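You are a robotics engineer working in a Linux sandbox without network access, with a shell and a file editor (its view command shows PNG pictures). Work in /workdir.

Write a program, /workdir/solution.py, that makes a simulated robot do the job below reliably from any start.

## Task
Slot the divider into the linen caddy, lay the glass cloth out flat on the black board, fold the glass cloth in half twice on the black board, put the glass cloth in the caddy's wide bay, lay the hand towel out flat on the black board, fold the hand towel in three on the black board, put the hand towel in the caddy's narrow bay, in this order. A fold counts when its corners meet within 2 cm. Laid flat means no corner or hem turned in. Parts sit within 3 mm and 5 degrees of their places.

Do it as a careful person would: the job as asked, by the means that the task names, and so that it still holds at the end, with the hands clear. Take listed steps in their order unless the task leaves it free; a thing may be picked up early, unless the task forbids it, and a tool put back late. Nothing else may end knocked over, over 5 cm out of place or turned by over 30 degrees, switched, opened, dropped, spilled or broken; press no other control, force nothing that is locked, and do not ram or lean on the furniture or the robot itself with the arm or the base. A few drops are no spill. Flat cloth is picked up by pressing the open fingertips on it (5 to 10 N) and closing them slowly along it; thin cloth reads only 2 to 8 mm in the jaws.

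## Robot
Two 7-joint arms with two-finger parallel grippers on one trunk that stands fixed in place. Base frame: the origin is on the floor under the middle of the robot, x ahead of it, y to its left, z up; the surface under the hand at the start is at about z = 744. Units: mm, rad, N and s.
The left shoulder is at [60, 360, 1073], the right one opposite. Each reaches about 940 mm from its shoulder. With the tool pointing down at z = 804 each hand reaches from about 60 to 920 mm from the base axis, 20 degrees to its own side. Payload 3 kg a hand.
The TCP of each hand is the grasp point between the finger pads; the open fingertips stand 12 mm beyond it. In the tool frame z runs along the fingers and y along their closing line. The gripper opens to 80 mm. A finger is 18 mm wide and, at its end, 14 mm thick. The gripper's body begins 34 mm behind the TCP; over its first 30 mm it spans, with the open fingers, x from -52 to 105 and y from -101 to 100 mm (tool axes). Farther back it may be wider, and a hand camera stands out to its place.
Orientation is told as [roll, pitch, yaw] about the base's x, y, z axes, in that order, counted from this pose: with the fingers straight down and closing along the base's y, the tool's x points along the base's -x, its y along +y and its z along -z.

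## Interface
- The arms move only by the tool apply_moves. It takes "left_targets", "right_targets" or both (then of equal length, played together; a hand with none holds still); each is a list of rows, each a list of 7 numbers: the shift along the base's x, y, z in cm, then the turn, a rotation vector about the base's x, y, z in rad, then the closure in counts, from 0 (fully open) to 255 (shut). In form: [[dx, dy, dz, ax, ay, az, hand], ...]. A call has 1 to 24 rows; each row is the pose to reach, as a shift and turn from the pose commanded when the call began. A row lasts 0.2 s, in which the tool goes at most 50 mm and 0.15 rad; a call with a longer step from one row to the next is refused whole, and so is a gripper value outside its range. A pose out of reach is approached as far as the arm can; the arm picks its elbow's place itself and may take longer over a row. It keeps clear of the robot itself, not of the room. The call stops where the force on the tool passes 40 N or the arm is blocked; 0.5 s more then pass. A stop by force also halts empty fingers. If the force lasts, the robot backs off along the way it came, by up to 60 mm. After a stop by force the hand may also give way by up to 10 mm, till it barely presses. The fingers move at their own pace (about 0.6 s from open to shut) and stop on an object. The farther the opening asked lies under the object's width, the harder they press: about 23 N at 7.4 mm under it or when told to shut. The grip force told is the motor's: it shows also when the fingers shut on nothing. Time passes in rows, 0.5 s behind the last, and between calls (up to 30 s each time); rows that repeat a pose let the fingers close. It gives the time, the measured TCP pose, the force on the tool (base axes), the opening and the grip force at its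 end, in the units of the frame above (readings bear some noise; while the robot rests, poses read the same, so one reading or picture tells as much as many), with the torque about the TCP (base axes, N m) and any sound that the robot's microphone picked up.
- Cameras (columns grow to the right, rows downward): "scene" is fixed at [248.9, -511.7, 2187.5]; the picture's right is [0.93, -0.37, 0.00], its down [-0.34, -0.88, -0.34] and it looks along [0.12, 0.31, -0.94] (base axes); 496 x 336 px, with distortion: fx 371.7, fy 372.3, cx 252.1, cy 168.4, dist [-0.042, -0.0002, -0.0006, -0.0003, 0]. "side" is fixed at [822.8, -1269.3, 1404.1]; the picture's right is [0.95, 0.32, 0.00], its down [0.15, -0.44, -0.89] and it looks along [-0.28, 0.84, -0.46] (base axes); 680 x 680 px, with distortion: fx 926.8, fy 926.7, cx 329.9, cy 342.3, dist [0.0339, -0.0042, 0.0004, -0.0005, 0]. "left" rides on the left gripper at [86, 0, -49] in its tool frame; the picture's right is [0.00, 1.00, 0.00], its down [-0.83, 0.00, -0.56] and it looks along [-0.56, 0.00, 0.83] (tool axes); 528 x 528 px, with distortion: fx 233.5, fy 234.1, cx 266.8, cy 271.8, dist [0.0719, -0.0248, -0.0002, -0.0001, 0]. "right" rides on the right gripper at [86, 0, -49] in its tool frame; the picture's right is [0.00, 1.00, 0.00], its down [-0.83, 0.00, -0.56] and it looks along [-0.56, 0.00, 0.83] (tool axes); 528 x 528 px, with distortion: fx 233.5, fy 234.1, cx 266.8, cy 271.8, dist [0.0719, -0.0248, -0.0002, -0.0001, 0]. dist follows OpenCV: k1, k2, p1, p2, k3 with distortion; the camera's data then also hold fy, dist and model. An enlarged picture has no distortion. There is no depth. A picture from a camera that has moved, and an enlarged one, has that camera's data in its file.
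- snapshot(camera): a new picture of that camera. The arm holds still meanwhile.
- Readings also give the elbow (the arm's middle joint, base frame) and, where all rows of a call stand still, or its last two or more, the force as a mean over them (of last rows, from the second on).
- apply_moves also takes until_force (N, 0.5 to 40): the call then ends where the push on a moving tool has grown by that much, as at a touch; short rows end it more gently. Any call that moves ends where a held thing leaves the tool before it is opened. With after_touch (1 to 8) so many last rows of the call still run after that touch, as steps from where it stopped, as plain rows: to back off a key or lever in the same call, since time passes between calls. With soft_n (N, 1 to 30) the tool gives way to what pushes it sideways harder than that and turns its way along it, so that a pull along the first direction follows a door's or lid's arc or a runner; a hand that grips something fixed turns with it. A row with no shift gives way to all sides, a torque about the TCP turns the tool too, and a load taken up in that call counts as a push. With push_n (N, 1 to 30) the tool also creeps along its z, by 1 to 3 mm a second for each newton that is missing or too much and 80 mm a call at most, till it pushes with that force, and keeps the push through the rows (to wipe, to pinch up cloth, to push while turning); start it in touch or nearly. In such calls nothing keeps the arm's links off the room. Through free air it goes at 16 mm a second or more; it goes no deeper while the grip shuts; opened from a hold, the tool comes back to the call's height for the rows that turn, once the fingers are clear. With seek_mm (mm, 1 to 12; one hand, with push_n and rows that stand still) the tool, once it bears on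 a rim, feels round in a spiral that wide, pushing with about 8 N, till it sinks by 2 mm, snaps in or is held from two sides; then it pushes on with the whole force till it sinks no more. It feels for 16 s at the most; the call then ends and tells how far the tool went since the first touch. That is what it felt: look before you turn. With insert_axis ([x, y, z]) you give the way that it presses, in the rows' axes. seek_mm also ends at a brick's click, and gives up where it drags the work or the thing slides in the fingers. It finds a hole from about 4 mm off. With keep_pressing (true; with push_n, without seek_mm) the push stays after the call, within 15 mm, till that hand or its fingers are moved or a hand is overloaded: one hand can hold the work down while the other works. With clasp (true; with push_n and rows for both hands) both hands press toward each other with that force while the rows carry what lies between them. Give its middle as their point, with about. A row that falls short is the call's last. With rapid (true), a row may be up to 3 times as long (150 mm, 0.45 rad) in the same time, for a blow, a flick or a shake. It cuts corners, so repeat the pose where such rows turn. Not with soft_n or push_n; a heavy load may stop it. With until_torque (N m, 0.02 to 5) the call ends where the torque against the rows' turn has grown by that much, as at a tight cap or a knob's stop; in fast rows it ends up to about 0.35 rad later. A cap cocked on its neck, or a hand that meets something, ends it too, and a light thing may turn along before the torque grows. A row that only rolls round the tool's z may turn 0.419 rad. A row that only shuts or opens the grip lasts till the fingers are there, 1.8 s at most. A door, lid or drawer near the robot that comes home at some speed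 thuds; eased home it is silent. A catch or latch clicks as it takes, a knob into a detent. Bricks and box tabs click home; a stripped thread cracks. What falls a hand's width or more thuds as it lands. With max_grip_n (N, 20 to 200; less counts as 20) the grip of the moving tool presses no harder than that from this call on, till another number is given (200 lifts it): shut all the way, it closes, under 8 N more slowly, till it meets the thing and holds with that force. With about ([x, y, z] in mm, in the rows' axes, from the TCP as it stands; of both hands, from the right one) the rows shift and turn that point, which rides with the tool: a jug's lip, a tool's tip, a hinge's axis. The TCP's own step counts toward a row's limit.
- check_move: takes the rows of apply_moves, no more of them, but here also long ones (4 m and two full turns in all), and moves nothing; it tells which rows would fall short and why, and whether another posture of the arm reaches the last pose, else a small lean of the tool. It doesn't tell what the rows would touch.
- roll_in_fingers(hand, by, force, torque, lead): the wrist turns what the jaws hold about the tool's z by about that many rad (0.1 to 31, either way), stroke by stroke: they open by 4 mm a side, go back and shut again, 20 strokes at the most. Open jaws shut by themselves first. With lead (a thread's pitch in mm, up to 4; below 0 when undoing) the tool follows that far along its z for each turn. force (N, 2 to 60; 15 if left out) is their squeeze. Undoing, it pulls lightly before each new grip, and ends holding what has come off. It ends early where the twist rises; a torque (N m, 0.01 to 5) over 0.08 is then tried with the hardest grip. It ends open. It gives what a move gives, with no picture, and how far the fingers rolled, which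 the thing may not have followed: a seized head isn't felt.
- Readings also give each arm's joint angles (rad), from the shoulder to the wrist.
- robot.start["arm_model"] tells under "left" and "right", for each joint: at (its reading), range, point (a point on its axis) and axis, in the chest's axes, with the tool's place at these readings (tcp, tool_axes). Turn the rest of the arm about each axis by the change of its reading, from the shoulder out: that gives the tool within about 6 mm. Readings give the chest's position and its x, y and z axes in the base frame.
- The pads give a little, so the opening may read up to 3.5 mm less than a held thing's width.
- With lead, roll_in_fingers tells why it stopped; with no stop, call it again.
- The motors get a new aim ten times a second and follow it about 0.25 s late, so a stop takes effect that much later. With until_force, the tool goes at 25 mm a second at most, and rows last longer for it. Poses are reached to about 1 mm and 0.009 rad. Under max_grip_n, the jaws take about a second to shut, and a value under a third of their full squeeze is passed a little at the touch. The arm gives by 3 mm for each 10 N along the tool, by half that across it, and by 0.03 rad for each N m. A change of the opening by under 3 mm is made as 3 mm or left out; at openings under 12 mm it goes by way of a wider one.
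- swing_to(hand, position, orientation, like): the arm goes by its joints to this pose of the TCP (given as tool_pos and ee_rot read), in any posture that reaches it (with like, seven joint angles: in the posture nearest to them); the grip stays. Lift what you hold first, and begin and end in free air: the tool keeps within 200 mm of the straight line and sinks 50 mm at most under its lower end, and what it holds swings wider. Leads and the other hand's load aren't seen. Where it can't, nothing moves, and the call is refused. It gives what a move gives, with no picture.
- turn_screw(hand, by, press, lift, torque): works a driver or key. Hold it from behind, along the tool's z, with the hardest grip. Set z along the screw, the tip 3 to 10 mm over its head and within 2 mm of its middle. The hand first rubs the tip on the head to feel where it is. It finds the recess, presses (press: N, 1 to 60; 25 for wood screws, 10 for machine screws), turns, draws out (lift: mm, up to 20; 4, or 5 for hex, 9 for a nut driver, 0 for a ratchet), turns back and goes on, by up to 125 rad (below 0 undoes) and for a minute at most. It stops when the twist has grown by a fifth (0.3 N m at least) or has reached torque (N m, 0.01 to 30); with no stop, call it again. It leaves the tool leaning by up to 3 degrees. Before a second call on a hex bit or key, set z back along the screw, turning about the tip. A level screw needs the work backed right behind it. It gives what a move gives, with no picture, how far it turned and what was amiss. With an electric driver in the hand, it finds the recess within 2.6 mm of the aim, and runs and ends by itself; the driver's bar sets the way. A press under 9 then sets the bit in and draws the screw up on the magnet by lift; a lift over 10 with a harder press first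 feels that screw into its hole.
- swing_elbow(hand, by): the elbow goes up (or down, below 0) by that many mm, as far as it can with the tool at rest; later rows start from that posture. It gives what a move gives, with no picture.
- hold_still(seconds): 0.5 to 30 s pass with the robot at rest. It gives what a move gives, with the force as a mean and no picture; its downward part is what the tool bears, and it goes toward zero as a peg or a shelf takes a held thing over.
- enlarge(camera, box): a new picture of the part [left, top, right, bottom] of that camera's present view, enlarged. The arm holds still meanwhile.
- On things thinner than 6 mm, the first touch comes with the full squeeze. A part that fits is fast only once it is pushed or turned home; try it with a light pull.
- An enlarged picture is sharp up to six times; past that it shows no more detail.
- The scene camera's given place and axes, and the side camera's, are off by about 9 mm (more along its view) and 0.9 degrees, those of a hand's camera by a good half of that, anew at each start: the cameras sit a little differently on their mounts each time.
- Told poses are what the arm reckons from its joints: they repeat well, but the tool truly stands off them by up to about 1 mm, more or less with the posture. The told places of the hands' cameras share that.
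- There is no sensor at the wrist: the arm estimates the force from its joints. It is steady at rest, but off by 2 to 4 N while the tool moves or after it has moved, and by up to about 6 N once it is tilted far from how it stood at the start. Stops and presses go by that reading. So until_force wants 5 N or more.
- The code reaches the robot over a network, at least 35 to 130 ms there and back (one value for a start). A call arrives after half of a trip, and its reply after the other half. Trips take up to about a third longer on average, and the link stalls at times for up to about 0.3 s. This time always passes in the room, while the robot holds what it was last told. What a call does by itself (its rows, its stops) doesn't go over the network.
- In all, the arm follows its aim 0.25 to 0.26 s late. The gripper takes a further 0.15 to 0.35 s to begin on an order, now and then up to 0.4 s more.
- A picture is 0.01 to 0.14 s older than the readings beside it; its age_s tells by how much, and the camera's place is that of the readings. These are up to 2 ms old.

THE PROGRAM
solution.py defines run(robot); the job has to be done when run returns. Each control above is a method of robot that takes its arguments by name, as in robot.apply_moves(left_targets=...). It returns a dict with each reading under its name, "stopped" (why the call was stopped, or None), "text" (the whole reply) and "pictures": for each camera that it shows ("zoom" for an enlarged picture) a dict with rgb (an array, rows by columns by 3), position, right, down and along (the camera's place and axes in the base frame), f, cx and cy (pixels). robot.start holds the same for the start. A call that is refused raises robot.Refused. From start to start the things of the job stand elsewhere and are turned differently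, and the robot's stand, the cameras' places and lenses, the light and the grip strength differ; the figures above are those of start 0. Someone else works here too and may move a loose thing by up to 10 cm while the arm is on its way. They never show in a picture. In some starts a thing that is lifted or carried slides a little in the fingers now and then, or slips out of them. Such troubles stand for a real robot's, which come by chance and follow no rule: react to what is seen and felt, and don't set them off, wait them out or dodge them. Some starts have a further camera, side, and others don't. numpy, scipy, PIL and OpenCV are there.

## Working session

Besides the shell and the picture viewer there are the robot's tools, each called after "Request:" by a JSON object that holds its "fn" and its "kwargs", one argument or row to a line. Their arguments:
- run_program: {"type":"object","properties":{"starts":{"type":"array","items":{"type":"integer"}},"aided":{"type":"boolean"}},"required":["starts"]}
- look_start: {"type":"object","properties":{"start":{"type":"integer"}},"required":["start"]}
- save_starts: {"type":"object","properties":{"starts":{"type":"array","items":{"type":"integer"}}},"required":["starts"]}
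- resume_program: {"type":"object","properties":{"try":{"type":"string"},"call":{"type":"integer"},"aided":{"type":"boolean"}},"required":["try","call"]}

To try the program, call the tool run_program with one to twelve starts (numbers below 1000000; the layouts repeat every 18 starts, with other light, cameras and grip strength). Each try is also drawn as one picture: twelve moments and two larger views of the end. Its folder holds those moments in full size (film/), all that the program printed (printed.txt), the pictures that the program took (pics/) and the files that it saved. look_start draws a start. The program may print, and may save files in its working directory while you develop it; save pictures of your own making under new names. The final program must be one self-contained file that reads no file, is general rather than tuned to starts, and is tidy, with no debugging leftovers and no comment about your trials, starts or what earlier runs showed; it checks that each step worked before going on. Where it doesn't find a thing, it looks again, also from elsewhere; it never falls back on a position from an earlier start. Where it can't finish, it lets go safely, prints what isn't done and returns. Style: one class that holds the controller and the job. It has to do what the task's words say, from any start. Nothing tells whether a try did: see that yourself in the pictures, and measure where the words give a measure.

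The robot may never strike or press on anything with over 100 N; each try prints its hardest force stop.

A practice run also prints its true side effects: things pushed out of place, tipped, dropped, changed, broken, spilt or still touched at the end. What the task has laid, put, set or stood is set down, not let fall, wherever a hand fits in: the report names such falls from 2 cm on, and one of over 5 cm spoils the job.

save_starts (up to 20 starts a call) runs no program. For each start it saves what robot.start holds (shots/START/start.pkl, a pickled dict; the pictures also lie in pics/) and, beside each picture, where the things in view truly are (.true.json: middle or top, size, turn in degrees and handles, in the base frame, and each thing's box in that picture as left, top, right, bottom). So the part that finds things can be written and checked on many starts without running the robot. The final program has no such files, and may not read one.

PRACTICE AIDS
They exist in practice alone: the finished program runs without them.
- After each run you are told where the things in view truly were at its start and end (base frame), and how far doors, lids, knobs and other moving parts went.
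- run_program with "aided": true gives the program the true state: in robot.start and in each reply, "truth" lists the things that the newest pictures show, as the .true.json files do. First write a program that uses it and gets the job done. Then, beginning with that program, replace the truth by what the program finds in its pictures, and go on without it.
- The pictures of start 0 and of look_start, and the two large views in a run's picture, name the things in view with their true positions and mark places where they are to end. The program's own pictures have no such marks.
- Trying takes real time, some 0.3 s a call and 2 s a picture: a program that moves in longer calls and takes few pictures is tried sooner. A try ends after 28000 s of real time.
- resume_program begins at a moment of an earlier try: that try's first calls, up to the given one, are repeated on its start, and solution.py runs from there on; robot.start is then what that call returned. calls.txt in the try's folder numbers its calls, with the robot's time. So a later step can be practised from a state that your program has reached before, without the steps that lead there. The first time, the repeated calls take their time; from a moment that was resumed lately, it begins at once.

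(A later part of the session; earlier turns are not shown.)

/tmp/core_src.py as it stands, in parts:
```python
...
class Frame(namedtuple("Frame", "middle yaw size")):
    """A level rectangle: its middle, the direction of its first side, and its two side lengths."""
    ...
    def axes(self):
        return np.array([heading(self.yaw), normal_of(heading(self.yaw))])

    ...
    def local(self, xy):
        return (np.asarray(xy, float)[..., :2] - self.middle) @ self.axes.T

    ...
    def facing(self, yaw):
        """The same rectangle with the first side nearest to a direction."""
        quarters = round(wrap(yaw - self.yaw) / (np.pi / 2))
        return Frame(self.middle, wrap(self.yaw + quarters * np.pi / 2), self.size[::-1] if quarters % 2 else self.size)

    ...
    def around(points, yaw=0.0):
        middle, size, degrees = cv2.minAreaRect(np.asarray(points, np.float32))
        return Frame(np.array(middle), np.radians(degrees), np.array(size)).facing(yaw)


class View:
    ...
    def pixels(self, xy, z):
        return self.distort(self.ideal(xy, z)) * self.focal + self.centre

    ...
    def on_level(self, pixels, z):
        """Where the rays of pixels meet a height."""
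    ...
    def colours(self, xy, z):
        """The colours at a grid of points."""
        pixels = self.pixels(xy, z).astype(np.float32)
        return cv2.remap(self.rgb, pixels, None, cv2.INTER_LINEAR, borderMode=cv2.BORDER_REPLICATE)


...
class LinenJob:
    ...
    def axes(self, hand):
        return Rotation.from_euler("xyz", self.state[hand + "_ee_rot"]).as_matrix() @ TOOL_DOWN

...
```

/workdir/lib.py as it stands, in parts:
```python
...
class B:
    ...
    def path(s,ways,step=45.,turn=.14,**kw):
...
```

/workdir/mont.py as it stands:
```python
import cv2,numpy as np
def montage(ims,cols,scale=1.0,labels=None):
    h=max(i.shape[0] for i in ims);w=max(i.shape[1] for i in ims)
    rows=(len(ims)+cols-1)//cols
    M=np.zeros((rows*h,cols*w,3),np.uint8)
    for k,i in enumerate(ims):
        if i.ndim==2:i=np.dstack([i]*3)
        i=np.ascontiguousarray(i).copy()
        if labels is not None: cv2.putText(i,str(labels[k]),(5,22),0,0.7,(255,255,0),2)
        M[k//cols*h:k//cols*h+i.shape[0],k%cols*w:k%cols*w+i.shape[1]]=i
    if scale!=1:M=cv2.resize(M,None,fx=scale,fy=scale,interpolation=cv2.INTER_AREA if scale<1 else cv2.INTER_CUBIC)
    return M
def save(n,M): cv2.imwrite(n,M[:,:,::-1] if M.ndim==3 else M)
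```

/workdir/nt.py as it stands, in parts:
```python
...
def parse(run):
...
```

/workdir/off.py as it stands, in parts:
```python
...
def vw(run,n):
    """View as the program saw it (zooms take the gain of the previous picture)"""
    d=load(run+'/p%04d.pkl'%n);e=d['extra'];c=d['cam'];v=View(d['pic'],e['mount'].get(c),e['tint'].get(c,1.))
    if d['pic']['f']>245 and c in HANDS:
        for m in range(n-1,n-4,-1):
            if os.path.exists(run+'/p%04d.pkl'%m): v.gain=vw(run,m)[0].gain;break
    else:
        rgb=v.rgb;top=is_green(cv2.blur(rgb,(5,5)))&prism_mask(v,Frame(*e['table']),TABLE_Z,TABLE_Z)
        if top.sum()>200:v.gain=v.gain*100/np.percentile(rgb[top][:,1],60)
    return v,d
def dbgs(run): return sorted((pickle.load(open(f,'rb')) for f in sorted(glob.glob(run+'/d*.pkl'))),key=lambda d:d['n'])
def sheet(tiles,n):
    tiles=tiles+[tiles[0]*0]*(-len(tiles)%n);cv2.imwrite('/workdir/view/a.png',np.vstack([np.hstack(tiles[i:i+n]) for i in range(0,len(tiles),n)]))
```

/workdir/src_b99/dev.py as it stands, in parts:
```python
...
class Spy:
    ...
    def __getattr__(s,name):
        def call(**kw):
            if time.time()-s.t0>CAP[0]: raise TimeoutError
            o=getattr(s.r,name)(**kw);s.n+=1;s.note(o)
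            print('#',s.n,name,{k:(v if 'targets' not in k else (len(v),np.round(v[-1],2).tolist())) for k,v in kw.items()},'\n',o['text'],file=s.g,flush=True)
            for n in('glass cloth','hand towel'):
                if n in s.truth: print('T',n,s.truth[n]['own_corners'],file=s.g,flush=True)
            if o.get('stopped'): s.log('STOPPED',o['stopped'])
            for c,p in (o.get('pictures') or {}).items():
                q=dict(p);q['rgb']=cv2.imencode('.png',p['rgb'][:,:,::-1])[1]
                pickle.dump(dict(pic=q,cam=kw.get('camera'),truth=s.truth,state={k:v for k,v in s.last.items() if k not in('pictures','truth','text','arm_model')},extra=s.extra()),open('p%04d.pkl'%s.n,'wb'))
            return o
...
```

```bash
cd /workdir && for r in 82:204 87:190 88:215 76:490; do s=${r%:*}; n=${r#*:}; echo == $s; python3 - $s $n <<'E'
import sys,re
from nt import *
run='runs/099_start'+sys.argv[1];n=int(sys.argv[2]);T=parse(run);txt=open(run+'/texts.txt').read().split('\n# ')
for m in range(n-4,n+22):
    b=[x for x in txt if x.startswith('%d '%m)][0]
    if 'snapshot' in b[:30] or 'enlarge' in b[:30]:continue
    J=re.findall(r'joint angles: (.*)',b);oth=[l[:130] for l in b.split('\n')[1:] if not re.match(r' ?(left_|right_|chest|time_s|T )',l)]
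    print(m,b.split()[1][:5],T[m]['left_tool_pos'].round(),T[m]['right_tool_pos'].round(),*[np.array(eval(j)).round(1).tolist() for j in J],oth)
E
done 2>&1 | sed 's/\. / /g; s/, /,/g' | cut -c1-300 | awk 'NR<=42'
```

```text
== 82
200 apply [670  62 758.] [ 657 -108  758.] [0.1,0.9,0.4,1.6,-0.3,0.7,-1.1] [0.2,0.8,0.2,1.8,-0.1,0.6,-1.0] ["left joints allow a turn about the tool's z of: [2.793,-3.491]","right joints allow a turn about the tool's z of: [3.491,-3.142]"]
201 apply [671  61 759.] [ 658 -108  759.] [0.1,0.9,0.4,1.6,-0.3,0.7,-1.1] [0.2,0.8,0.2,1.8,-0.1,0.6,-1.0] ["left joints allow a turn about the tool's z of: [2.793,-3.491]","right joints allow a turn about the tool's z of: [3.491,-3.142]"]
202 apply [662  63 781.] [ 648 -107  782.] [0.1,0.8,0.4,1.7,-0.3,0.7,-1.1] [0.2,0.7,0.2,1.9,-0.1,0.6,-1.0] ["left joints allow a turn about the tool's z of: [2.967,-3.491]","right joints allow a turn about the tool's z of: [3.491,-3.142]"]
203 apply [635  67 804.] [ 623 -103  804.] [0.1,0.7,0.4,1.8,-0.3,0.6,-1.0] [0.2,0.6,0.2,2.0,-0.1,0.5,-1.0] ["left joints allow a turn about the tool's z of: [2.967,-3.665]","right joints allow a turn about the tool's z of: [3.491,-3.142]"]
205 apply [569  75 882.] [556 -95 881.] [-0.0,0.4,0.5,2.1,-0.2,0.6,-1.1] [0.2,0.3,0.3,2.2,-0.0,0.6,-1.0] ["left joints allow a turn about the tool's z of: [3.142,-3.665]","right joints allow a turn about the tool's z of: [3.491,-3.316]"]
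206 apply [542  77 875.] [523 -90 874.] [-0.0,0.4,0.5,2.2,-0.2,0.6,-1.1] [0.2,0.3,0.3,2.3,-0.0,0.5,-0.9] ["left joints allow a turn about the tool's z of: [3.142,-3.665]","right joints allow a turn about the tool's z of: [3.142,-3.316]"]
209 apply [422  93 784.] [402 -74 784.] [0.6,0.4,-0.0,2.4,-2.4,0.2,1.3] [1.0,0.4,-0.3,2.5,-2.0,0.2,1.2] ["left joints allow a turn about the tool's z of: [5.585,-2.094]","right joints allow a turn about the tool's z of: [0.873,-6.109]"]
212 apply [422  93 784.] [402 -73 784.] [0.6,0.4,-0.0,2.4,-2.4,0.2,1.3] [1.0,0.4,-0.3,2.5,-2.0,0.2,1.2] ["left joints allow a turn about the tool's z of: [5.585,-2.094]","right joints allow a turn about the tool's z of: [0.873,-6.109]"]
213 apply [385  98 792.] [365 -68 793.] [0.6,0.3,0.0,2.5,-2.4,0.3,1.3] [1.1,0.3,-0.3,2.5,-1.9,0.3,1.2] ["left joints allow a turn about the tool's z of: [5.585,-0.873]","right joints allow a turn about the tool's z of: [0.873,-6.109]"]
214 apply [385  99 892.] [365 -68 892.] [0.6,-0.0,-0.1,2.7,-1.8,0.1,0.7] [1.1,-0.1,-0.3,2.7,-1.4,0.4,0.6] ["left joints allow a turn about the tool's z of: [4.189,-1.396]","right joints allow a turn about the tool's z of: [1.396,-4.189]"]
217 apply [369 353 980.] [ 373 -286  979.] [-0.3,-0.3,0.2,2.6,-2.9,-0.6,1.9] [0.8,-0.9,-0.7,3.0,-0.9,0.8,0.1] ['left hand out of reach,approached as far as the arm can: row 3 (row 3: joint 5,6 at its end (1 is at the shoulder); short by 13.',"left joints allow a turn about the tool's z of: [5.411,-0
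218 apply [370 356 980.] [ 374 -285  979.] [-0.3,-0.3,0.2,2.6,-2.9,-0.6,1.9] [0.8,-0.9,-0.7,3.0,-0.9,0.8,0.1] ['left hand out of reach,approached as far as the arm can: row 1 (row 1: joint 5,6 at its end (1 is at the shoulder); short by 12.',"left joints allow a turn about the tool's z of: [5.411,-0
220 apply [369 359 980.] [ 376 -357 1007.] [-0.3,-0.3,0.2,2.6,-2.9,-0.6,1.9] [0.7,-1.0,-0.7,2.9,-0.8,1.0,0.1] ['left hand out of reach,approached as far as the arm can: row 1 (row 1: joint 5,6 at its end (1 is at the shoulder); short by 96.',"left joints allow a turn about the tool's z of: [5.411,-0
222 apply [369 362 980.] [ 378 -406 1027.] [-0.3,-0.3,0.2,2.6,-2.9,-0.6,1.9] [0.6,-1.0,-0.8,2.8,-0.7,1.1,0.1] ['left hand out of reach,approached as far as the arm can: row 1 (row 1: joint 5,6 at its end (1 is at the shoulder); short by 95.',"left joints allow a turn about the tool's z of: [5.411,-0
224 apply [371 355 980.] [ 373 -453 1037.] [-0.3,-0.3,0.2,2.6,-2.9,-0.6,1.9] [0.5,-1.0,-0.8,2.8,-0.7,1.2,0.0] ['left hand out of reach,approached as far as the arm can: row 1 (row 1: joint 5,6 at its end (1 is at the shoulder); short by 80.',"left joints allow a turn about the tool's z of: [5.585,-0
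== 87
186 apply [673 -56 758.] [ 702 -214  758.] [0.2,1.1,0.5,1.3,-0.4,0.8,-0.6] [0.1,0.8,0.1,1.7,-0.0,0.6,-1.5] ["left joints allow a turn about the tool's z of: [3.142,-2.967]","right joints allow a turn about the tool's z of: [4.014,-2.618]"]
187 apply [673 -56 759.] [ 703 -213  759.] [0.2,1.1,0.5,1.3,-0.4,0.8,-0.7] [0.1,0.8,0.2,1.7,-0.0,0.6,-1.5] ["left joints allow a turn about the tool's z of: [3.142,-2.967]","right joints allow a turn about the tool's z of: [4.014,-2.618]"]
188 apply [664 -56 781.] [ 694 -215  783.] [0.2,1.0,0.5,1.4,-0.4,0.8,-0.6] [0.1,0.7,0.2,1.8,-0.0,0.7,-1.5] ["left joints allow a turn about the tool's z of: [3.142,-2.967]","right joints allow a turn about the tool's z of: [4.014,-2.618]"]
189 apply [640 -58 804.] [ 669 -217  803.] [0.2,0.9,0.5,1.5,-0.5,0.8,-0.6] [0.1,0.6,0.2,1.9,-0.0,0.6,-1.5] ["left joints allow a turn about the tool's z of: [3.316,-2.967]","right joints allow a turn about the tool's z of: [4.014,-2.618]"]
191 apply [576 -67 876.] [ 605 -227  876.] [0.2,0.7,0.6,1.8,-0.4,0.8,-0.5] [0.0,0.3,0.2,2.2,0.0,0.6,-1.5] ["left joints allow a turn about the tool's z of: [3.491,-2.967]","right joints allow a turn about the tool's z of: [4.014,-2.793]"]
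192 apply [562 -71 871.] [ 562 -232  870.] [0.2,0.7,0.6,1.8,-0.4,0.7,-0.5] [-0.0,0.2,0.2,2.4,0.0,0.5,-1.5] ["left joints allow a turn about the tool's z of: [3.491,-2.967]","right joints allow a turn about the tool's z of: [3.84,-2.793]"]
195 apply [428 -97 784.] [ 448 -258  785.] [0.8,0.6,0.1,2.1,-1.5,0.4,0.9] [-1.4,1.1,1.1,2.7,-2.4,0.6,-0.0] ["left joints allow a turn about the tool's z of: [4.538,-1.222]","right joints allow a turn about the tool's z of: [2.618,-4.538]"]
198 apply [427 -98 784.] [ 448 -259  785.] [0.8,0.6,0.0,2.1,-1.5,0.4,0.9] [-1.4,1.1,1.1,2.7,-2.4,0.6,-0.0] ["left joints allow a turn about the tool's z of: [4.538,-1.222]","right joints allow a turn about the tool's z of: [2.618,-4.538]"]
199 apply [ 391 -103  792.] [ 412 -264  792.] [0.9,0.5,0.1,2.2,-1.5,0.4,0.9] [-1.5,1.1,1.1,2.8,-2.5,0.6,0.0] ["left joints allow a turn about the tool's z of: [4.538,-1.047]","right joints allow a turn about the tool's z of: [2.618,-4.538]"]
200 apply [ 391 -102  892.] [ 411 -264  891.] [0.8,0.3,0.2,2.3,-1.2,0.5,0.6] [-1.8,0.5,1.6,2.8,-2.2,0.2,0.2] ["left joints allow a turn about the tool's z of: [4.189,-1.396]","right joints allow a turn about the tool's z of: [0.175,-4.712]"]
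203 apply [371 264 985.] [ 440 -425  963.] [0.6,-0.8,-0.4,3.0,-0.6,0.6,-0.0] [-2.8,-0.0,2.4,2.4,-2.7,-0.6,1.4] ['right hand out of reach,approached as far as the arm can: row 4 (row 4: joint 1,6 at its end (1 is at the shoulder); short by 39',"left joints allow a turn about the tool's z of: [4.014,-
204 apply [372 265 986.] [ 441 -428  963.] [0.6,-0.8,-0.4,3.0,-0.6,0.6,-0.0] [-2.8,-0.0,2.4,2.4,-2.7,-0.6,1.4] ['right hand out of reach,approached as far as the arm can: row 1 (row 1: joint 1,6 at its end (1 is at the shoulder); short by 36',"left joints allow a turn about the tool's z of: [4.014,-
206 apply [ 368  357 1010.] [ 438 -432  965.] [0.4,-0.9,-0.5,3.0,-0.6,0.9,-0.1] [-2.8,0.0,2.4,2.4,-2.7,-0.6,1.4] ['right hand out of reach,approached as far as the arm can: row 1 (row 1: joint 1,6 at its end (1 is at the shoulder); short by 58',"left joints allow a turn about the tool's z of: [4.014
208 apply [ 362  449 1033.] [ 438 -436  965.] [0.3,-1.0,-0.6,2.9,-0.6,1.0,-0.2] [-2.8,0.0,2.4,2.4,-2.7,-0.6,1.5] ['right hand out of reach,approached as far as the arm can: row 1 (row 1: joint 1,6 at its end (1 is at the shoulder); short by 80',"left joints allow a turn about the tool's z of: [3.84,
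210 apply [ 360  510 1049.] [ 436 -440  967.] [0.2,-0.9,-0.7,2.8,-0.6,1.1,-0.3] [-2.8,0.0,2.4,2.4,-2.7,-0.6,1.5] ['right hand out of reach,approached as far as the arm can: row 1 (row 1: joint 1,6 at its end (1 is at the shoulder); short by 76',"left joints allow a turn about the tool's z of: [3.84,
== 88
211 apply [ 667 -119  758.] [ 662 -277  758.] [0.3,1.2,0.5,1.0,-0.5,1.0,-0.7] [-0.3,0.8,0.4,1.9,-0.4,0.6,-1.2] ["left joints allow a turn about the tool's z of: [2.967,-3.142]","right joints allow a turn about the tool's z of: [4.014,-2.793]",'stops so far: 6,the hardest at 40 N']
212 apply [ 666 -120  758.] [ 662 -276  759.] [0.3,1.2,0.5,1.0,-0.5,1.0,-0.7] [-0.3,0.7,0.4,1.9,-0.4,0.6,-1.2] ["left joints allow a turn about the tool's z of: [2.967,-3.142]","right joints allow a turn about the tool's z of: [4.014,-2.793]",'stops so far: 6,the hardest at 40 N']
213 apply [ 657 -118  780.] [ 653 -277  783.] [0.3,1.2,0.5,1.1,-0.5,1.0,-0.7] [-0.3,0.7,0.4,2.0,-0.3,0.6,-1.2] ["left joints allow a turn about the tool's z of: [2.967,-3.142]","right joints allow a turn about the tool's z of: [4.014,-2.793]",'stops so far: 6,the hardest at 40 N']
214 apply [ 632 -114  804.] [ 628 -276  803.] [0.3,1.0,0.6,1.3,-0.5,0.9,-0.7] [-0.3,0.6,0.4,2.1,-0.3,0.5,-1.2] ["left joints allow a turn about the tool's z of: [3.142,-3.142]","right joints allow a turn about the tool's z of: [4.014,-2.793]",'stops so far: 6,the hardest at 40 N']
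216 apply [ 564 -113  881.] [ 560 -275  881.] [0.2,0.7,0.6,1.7,-0.5,0.8,-0.6] [-0.5,0.2,0.6,2.4,-0.1,0.6,-1.3] ["left joints allow a turn about the tool's z of: [3.316,-3.142]","right joints allow a turn about the tool's z of: [3.491,-2.967]",'stops so far: 6,the hardest at 40 N']
217 apply [ 532 -113  878.] [ 531 -273  877.] [0.2,0.7,0.6,1.8,-0.5,0.8,-0.5] [-0.5,0.2,0.6,2.5,-0.1,0.5,-1.4] ["left joints allow a turn about the tool's z of: [3.316,-3.142]","right joints allow a turn about the tool's z of: [3.491,-2.967]",'stops so far: 6,the hardest at 40 N']
220 apply [ 408 -111  784.] [ 400 -269  784.] [0.7,0.6,0.2,2.1,-1.5,0.5,0.7] [-1.3,0.8,1.1,2.8,-2.5,0.7,0.5] ["left joints allow a turn about the tool's z of: [4.363,-1.222]","right joints allow a turn about the tool's z of: [2.443,-5.061]",'stops so far: 6,the hardest at 40 N']
223 apply [ 408 -111  784.] [ 401 -269  784.] [0.7,0.6,0.2,2.1,-1.5,0.5,0.7] [-1.3,0.8,1.1,2.8,-2.5,0.7,0.5] ["left joints allow a turn about the tool's z of: [4.363,-1.222]","right joints allow a turn about the tool's z of: [2.443,-5.061]",'stops so far: 6,the hardest at 40 N']
224 apply [ 371 -110  792.] [ 366 -268  793.] [0.8,0.5,0.2,2.2,-1.5,0.5,0.8] [-1.3,0.6,1.2,2.8,-2.1,0.5,0.3] ["left joints allow a turn about the tool's z of: [4.363,-1.222]","right joints allow a turn about the tool's z of: [1.396,-5.236]",'stops so far: 6,the hardest at 40 N']
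```

```bash
cd /workdir && cat > rv.py <<'E'
from off import *
# rv.py runglob tags filter COLS half_mm px_per_mm : rectified top views with true corners (numbered by height)
tiles=[];R=float(sys.argv[5]);k=float(sys.argv[6])
for run in sorted(glob.glob('runs/'+sys.argv[1])):
    D=dbgs(run)
    for i,d in enumerate(D):
        prev=D[i-1]['tag'];name=d['truth']['name'][0];layers=d.get('layers');st=int(run.split('start')[1].split('_')[0])
        if d['tag'] in sys.argv[2].split(',') and eval(sys.argv[3]):
            n=max(m for m in range(d['n']-4,d['n']+1) if os.path.exists(run+'/p%04d.pkl'%m));v,p=vw(run,n)
            C=np.array(d['truth']['own_corners'])
            F=Frame.around(d['outline']) if 'outline' in d else Frame(np.array(d['truth']['middle'][:2]),0.,np.ones(2))
            if 'outline' in d:
                F=F.facing(F.yaw+np.pi/2*np.argmax(F.size))
                if F.local(C.mean(0))[1]<0:F=F.facing(F.yaw+np.pi)
            t=np.arange(-R,R,1/k);ty=t[np.abs(t)<R*.8];g=F.middle+t[None,:,None]*F.axes[0]-ty[:,None,None]*F.axes[1]
            im=np.clip(v.colours(g,750.)*1.2,0,255).astype(np.uint8)[:,:,::-1].copy()
            for c in C:
                q=F.local(v.on_level(v.pixels(c[None,:2],c[2]),750.)[0]);cv2.circle(im,(int((q[0]+R)*k),int((-q[1]-ty[0])*k)),2,(0,255,0) if c[2]<747 else (255,0,0) if c[2]<758 else (255,0,255),-1)
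            cv2.putText(im,'%d:%d'%(st,d['n']),(2,12),0,.45,(0,255,255),1);tiles.append(im)
sheet(tiles,int(sys.argv[4]));print(len(tiles))
E
python3 rv.py '099*' measured,stowed 'name=="g"' 6 180 0.9
```

```text
Traceback (most recent call last):
  File "/workdir/rv.py", line 11, in <module>
    F=Frame.around(d['outline']) if 'outline' in d else Frame(np.array(d['truth']['middle'][:2]),0.,np.ones(2))
                                                                       ~~~~~~~~~~^^^^^^^^^^
KeyError: 'middle'
```

View /workdir/view/a.png

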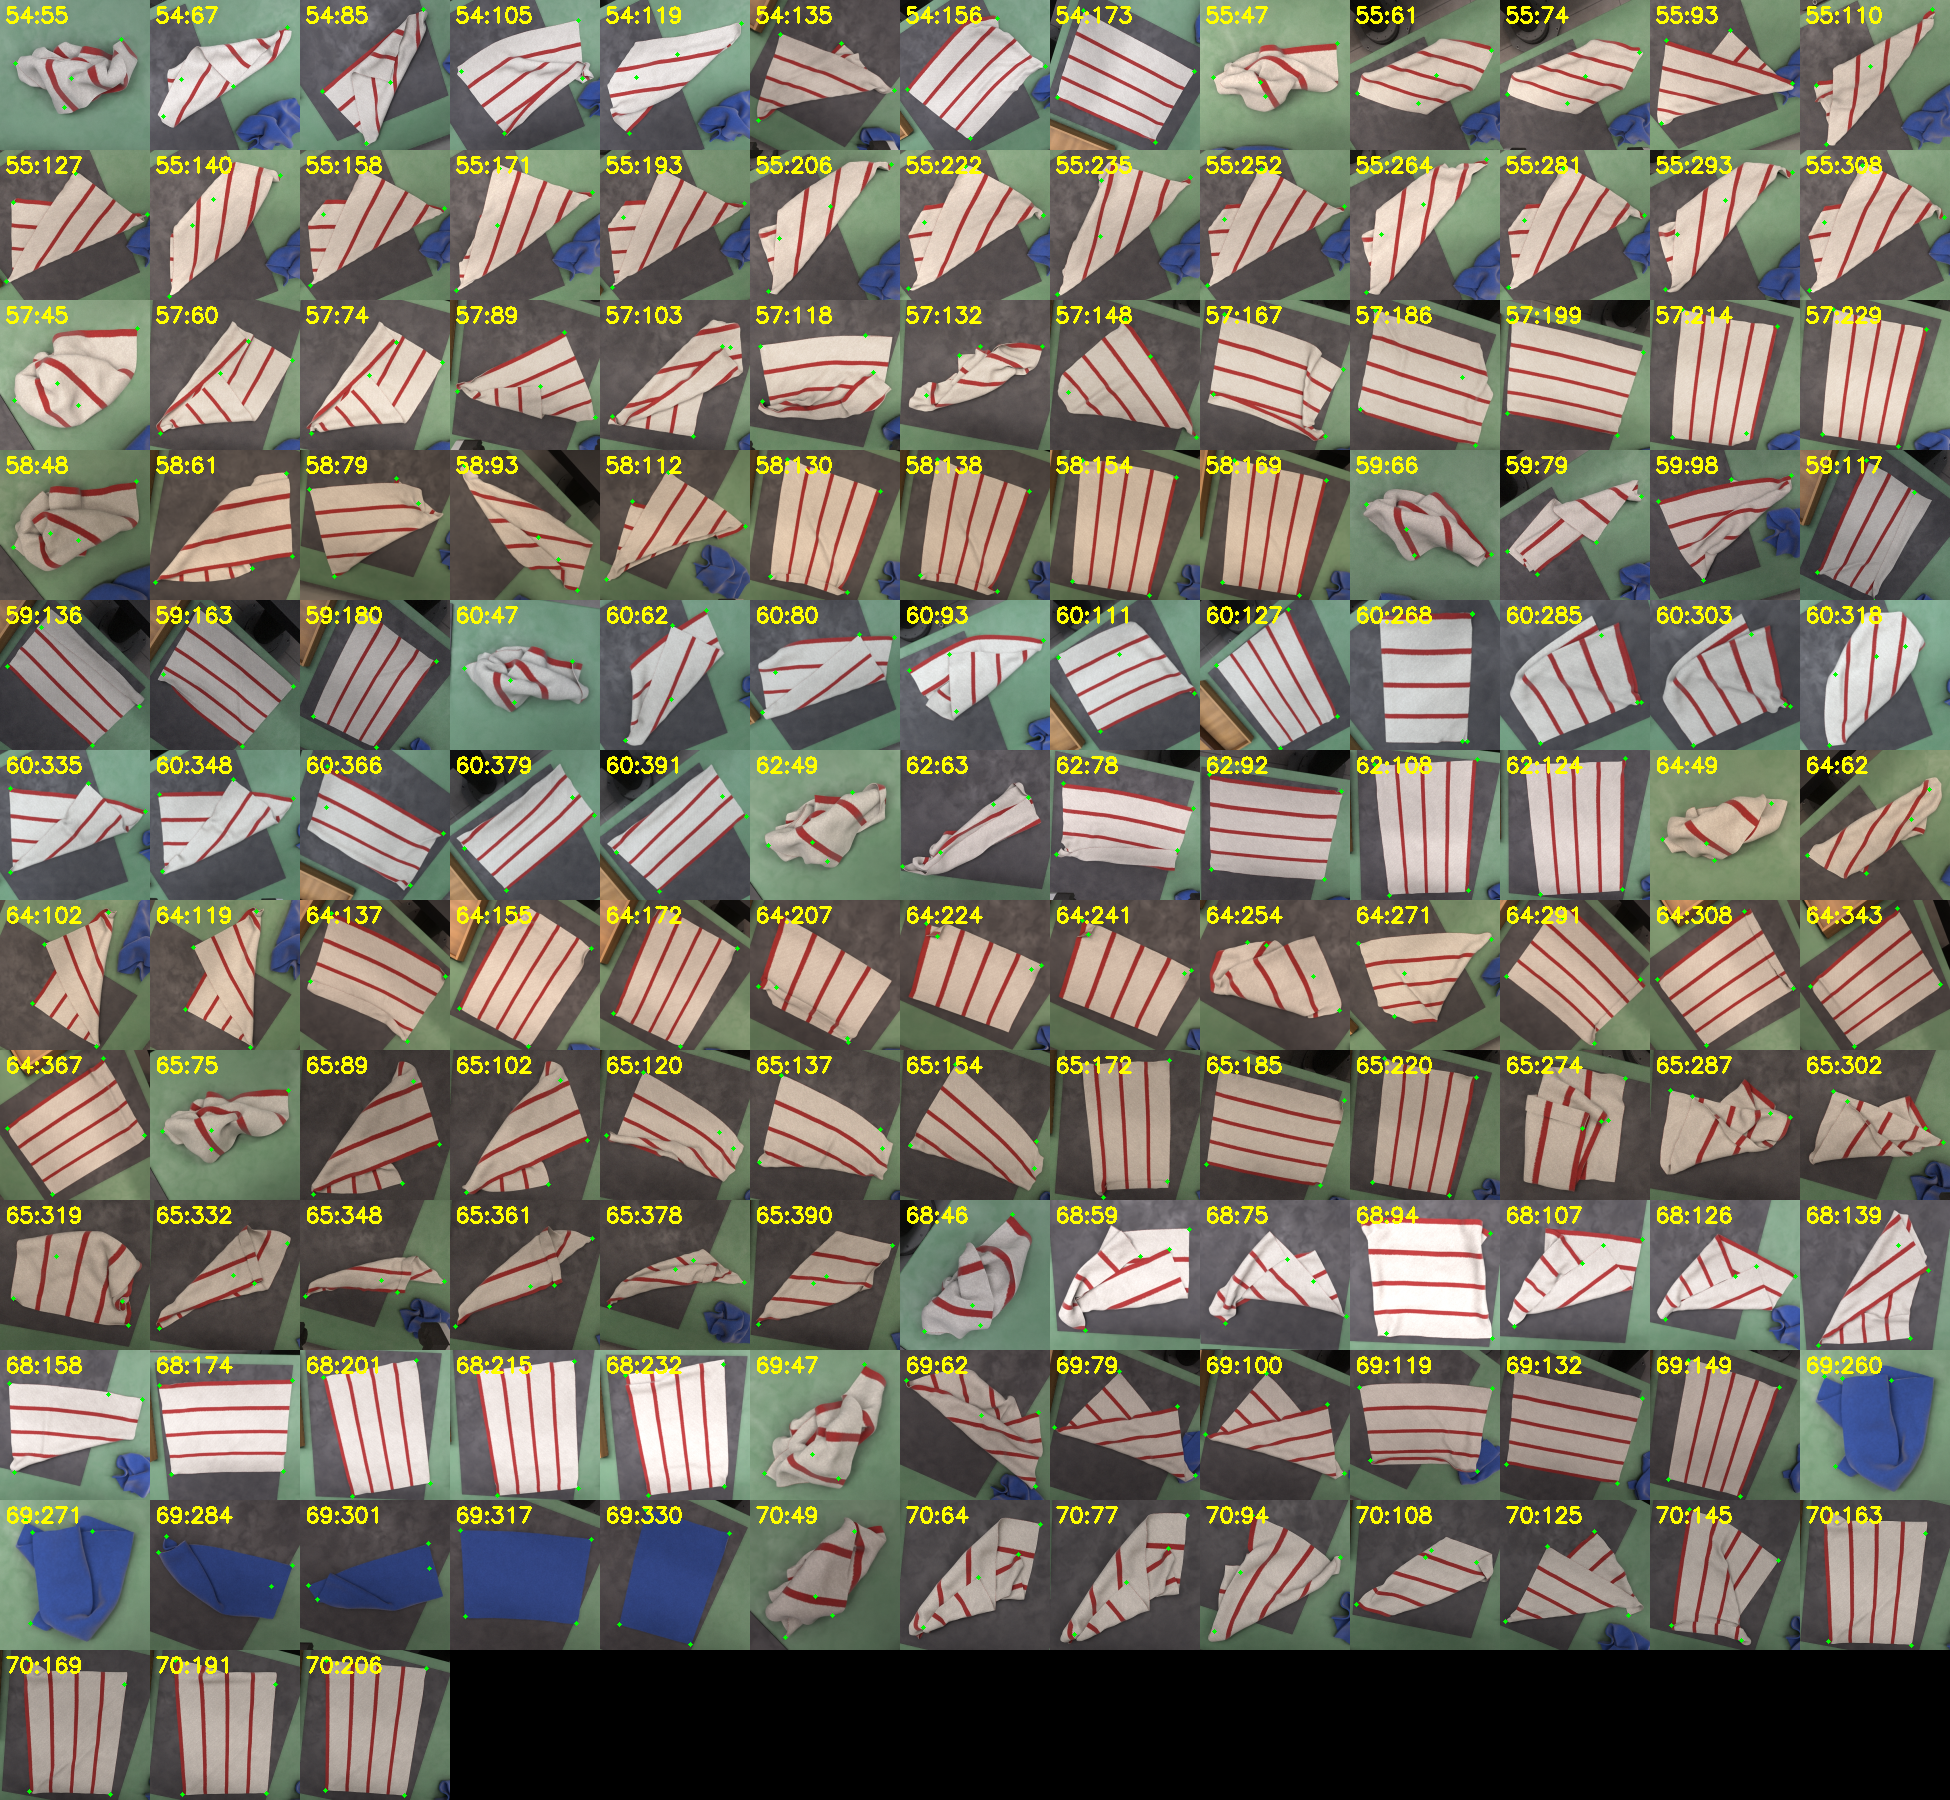

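```bash
cd /workdir && ls && ls runs | tail -20 && wc -l src/*.py && cat rv.py
```

```text
__pycache__
a_tmp.py
calls.py
cs.py
ctx.py
e1.py
e2.py
exp
f1.py
f2.py
fd.py
fs.py
hg.py
l.sh
lastp.sh
lg.sh
lib.py
me.py
mk.sh
mont.py
nf.py
nips.py
nt.py
nz.py
off.py
ov.py
pics
pk.py
pl.py
pv.py
runs
rv.py
sd.py
shots
show.py
sm.py
solution.py
src
src_b29
src_b43
src_b47
src_b63
src_b82
src_b91
src_b92
src_b99
src_v1
st.py
start0
sub.py
t1.py
t10.py
t11.py
t12.py
t13.py
t14.py
t15.py
t16.py
t17.py
t18.py
t19.py
t2.py
t20.py
t3.py
t4.py
t5.py
t6.py
t7.py
t8.py
t9.py
ta.py
tc.py
tx.py
v.sh
view
091_start70
092_start69
093_start69
094_start69
095_start69
096_start69
097_start69
098_start69
099_start72
099_start73
099_start75
099_start76
099_start77
099_start78
099_start80
099_start82
099_start86
099_start87
099_start88
099_start89
   177 src/a_head.py
   310 src/b1_view.py
   180 src/b2_cloth.py
   275 src/c_motion.py
   132 src/d_look.py
   166 src/d_z_divider.py
    72 src/dev.py
   176 src/e_pinch.py
   291 src/f_spread.py
   187 src/g_fold.py
   104 src/h_stow.py
    50 src/i_job.py
     4 src/z_run.py
  2124 total
from off import *
# rv.py runglob tags filter COLS half_mm px_per_mm : rectified top views with true corners (numbered by height)
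tiles=[];R=float(sys.argv[5]);k=float(sys.argv[6])
for run in sorted(glob.glob('runs/'+sys.argv[1])):
    D=dbgs(run)
    for i,d in enumerate(D):
        prev=D[i-1]['tag'];name=d['truth']['name'][0];layers=d.get('layers');st=int(run.split('start')[1].split('_')[0])
        if d['tag'] in sys.argv[2].split(',') and eval(sys.argv[3]):
            n=max(m for m in range(d['n']-4,d['n']+1) if os.path.exists(run+'/p%04d.pkl'%m));v,p=vw(run,n)
            C=np.array(d['truth']['own_corners'])
            F=Frame.around(d['outline']) if 'outline' in d else Frame(np.array(d['truth']['middle'][:2]),0.,np.ones(2))
            if 'outline' in d:
                F=F.facing(F.yaw+np.pi/2*np.argmax(F.size))
                if F.local(C.mean(0))[1]<0:F=F.facing(F.yaw+np.pi)
            t=np.arange(-R,R,1/k);ty=t[np.abs(t)<R*.8];g=F.middle+t[None,:,None]*F.axes[0]-ty[:,None,None]*F.axes[1]
            im=np.clip(v.colours(g,750.)*1.2,0,255).astype(np.uint8)[:,:,::-1].copy()
            for c in C:
                q=F.local(v.on_level(v.pixels(c[None,:2],c[2]),750.)[0]);cv2.circle(im,(int((q[0]+R)*k),int((-q[1]-ty[0])*k)),2,(0,255,0) if c[2]<747 else (255,0,0) if c[2]<758 else (255,0,255),-1)
            cv2.putText(im,'%d:%d'%(st,d['n']),(2,12),0,.45,(0,255,255),1);tiles.append(im)
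sheet(tiles,int(sys.argv[4]));print(len(tiles))
```

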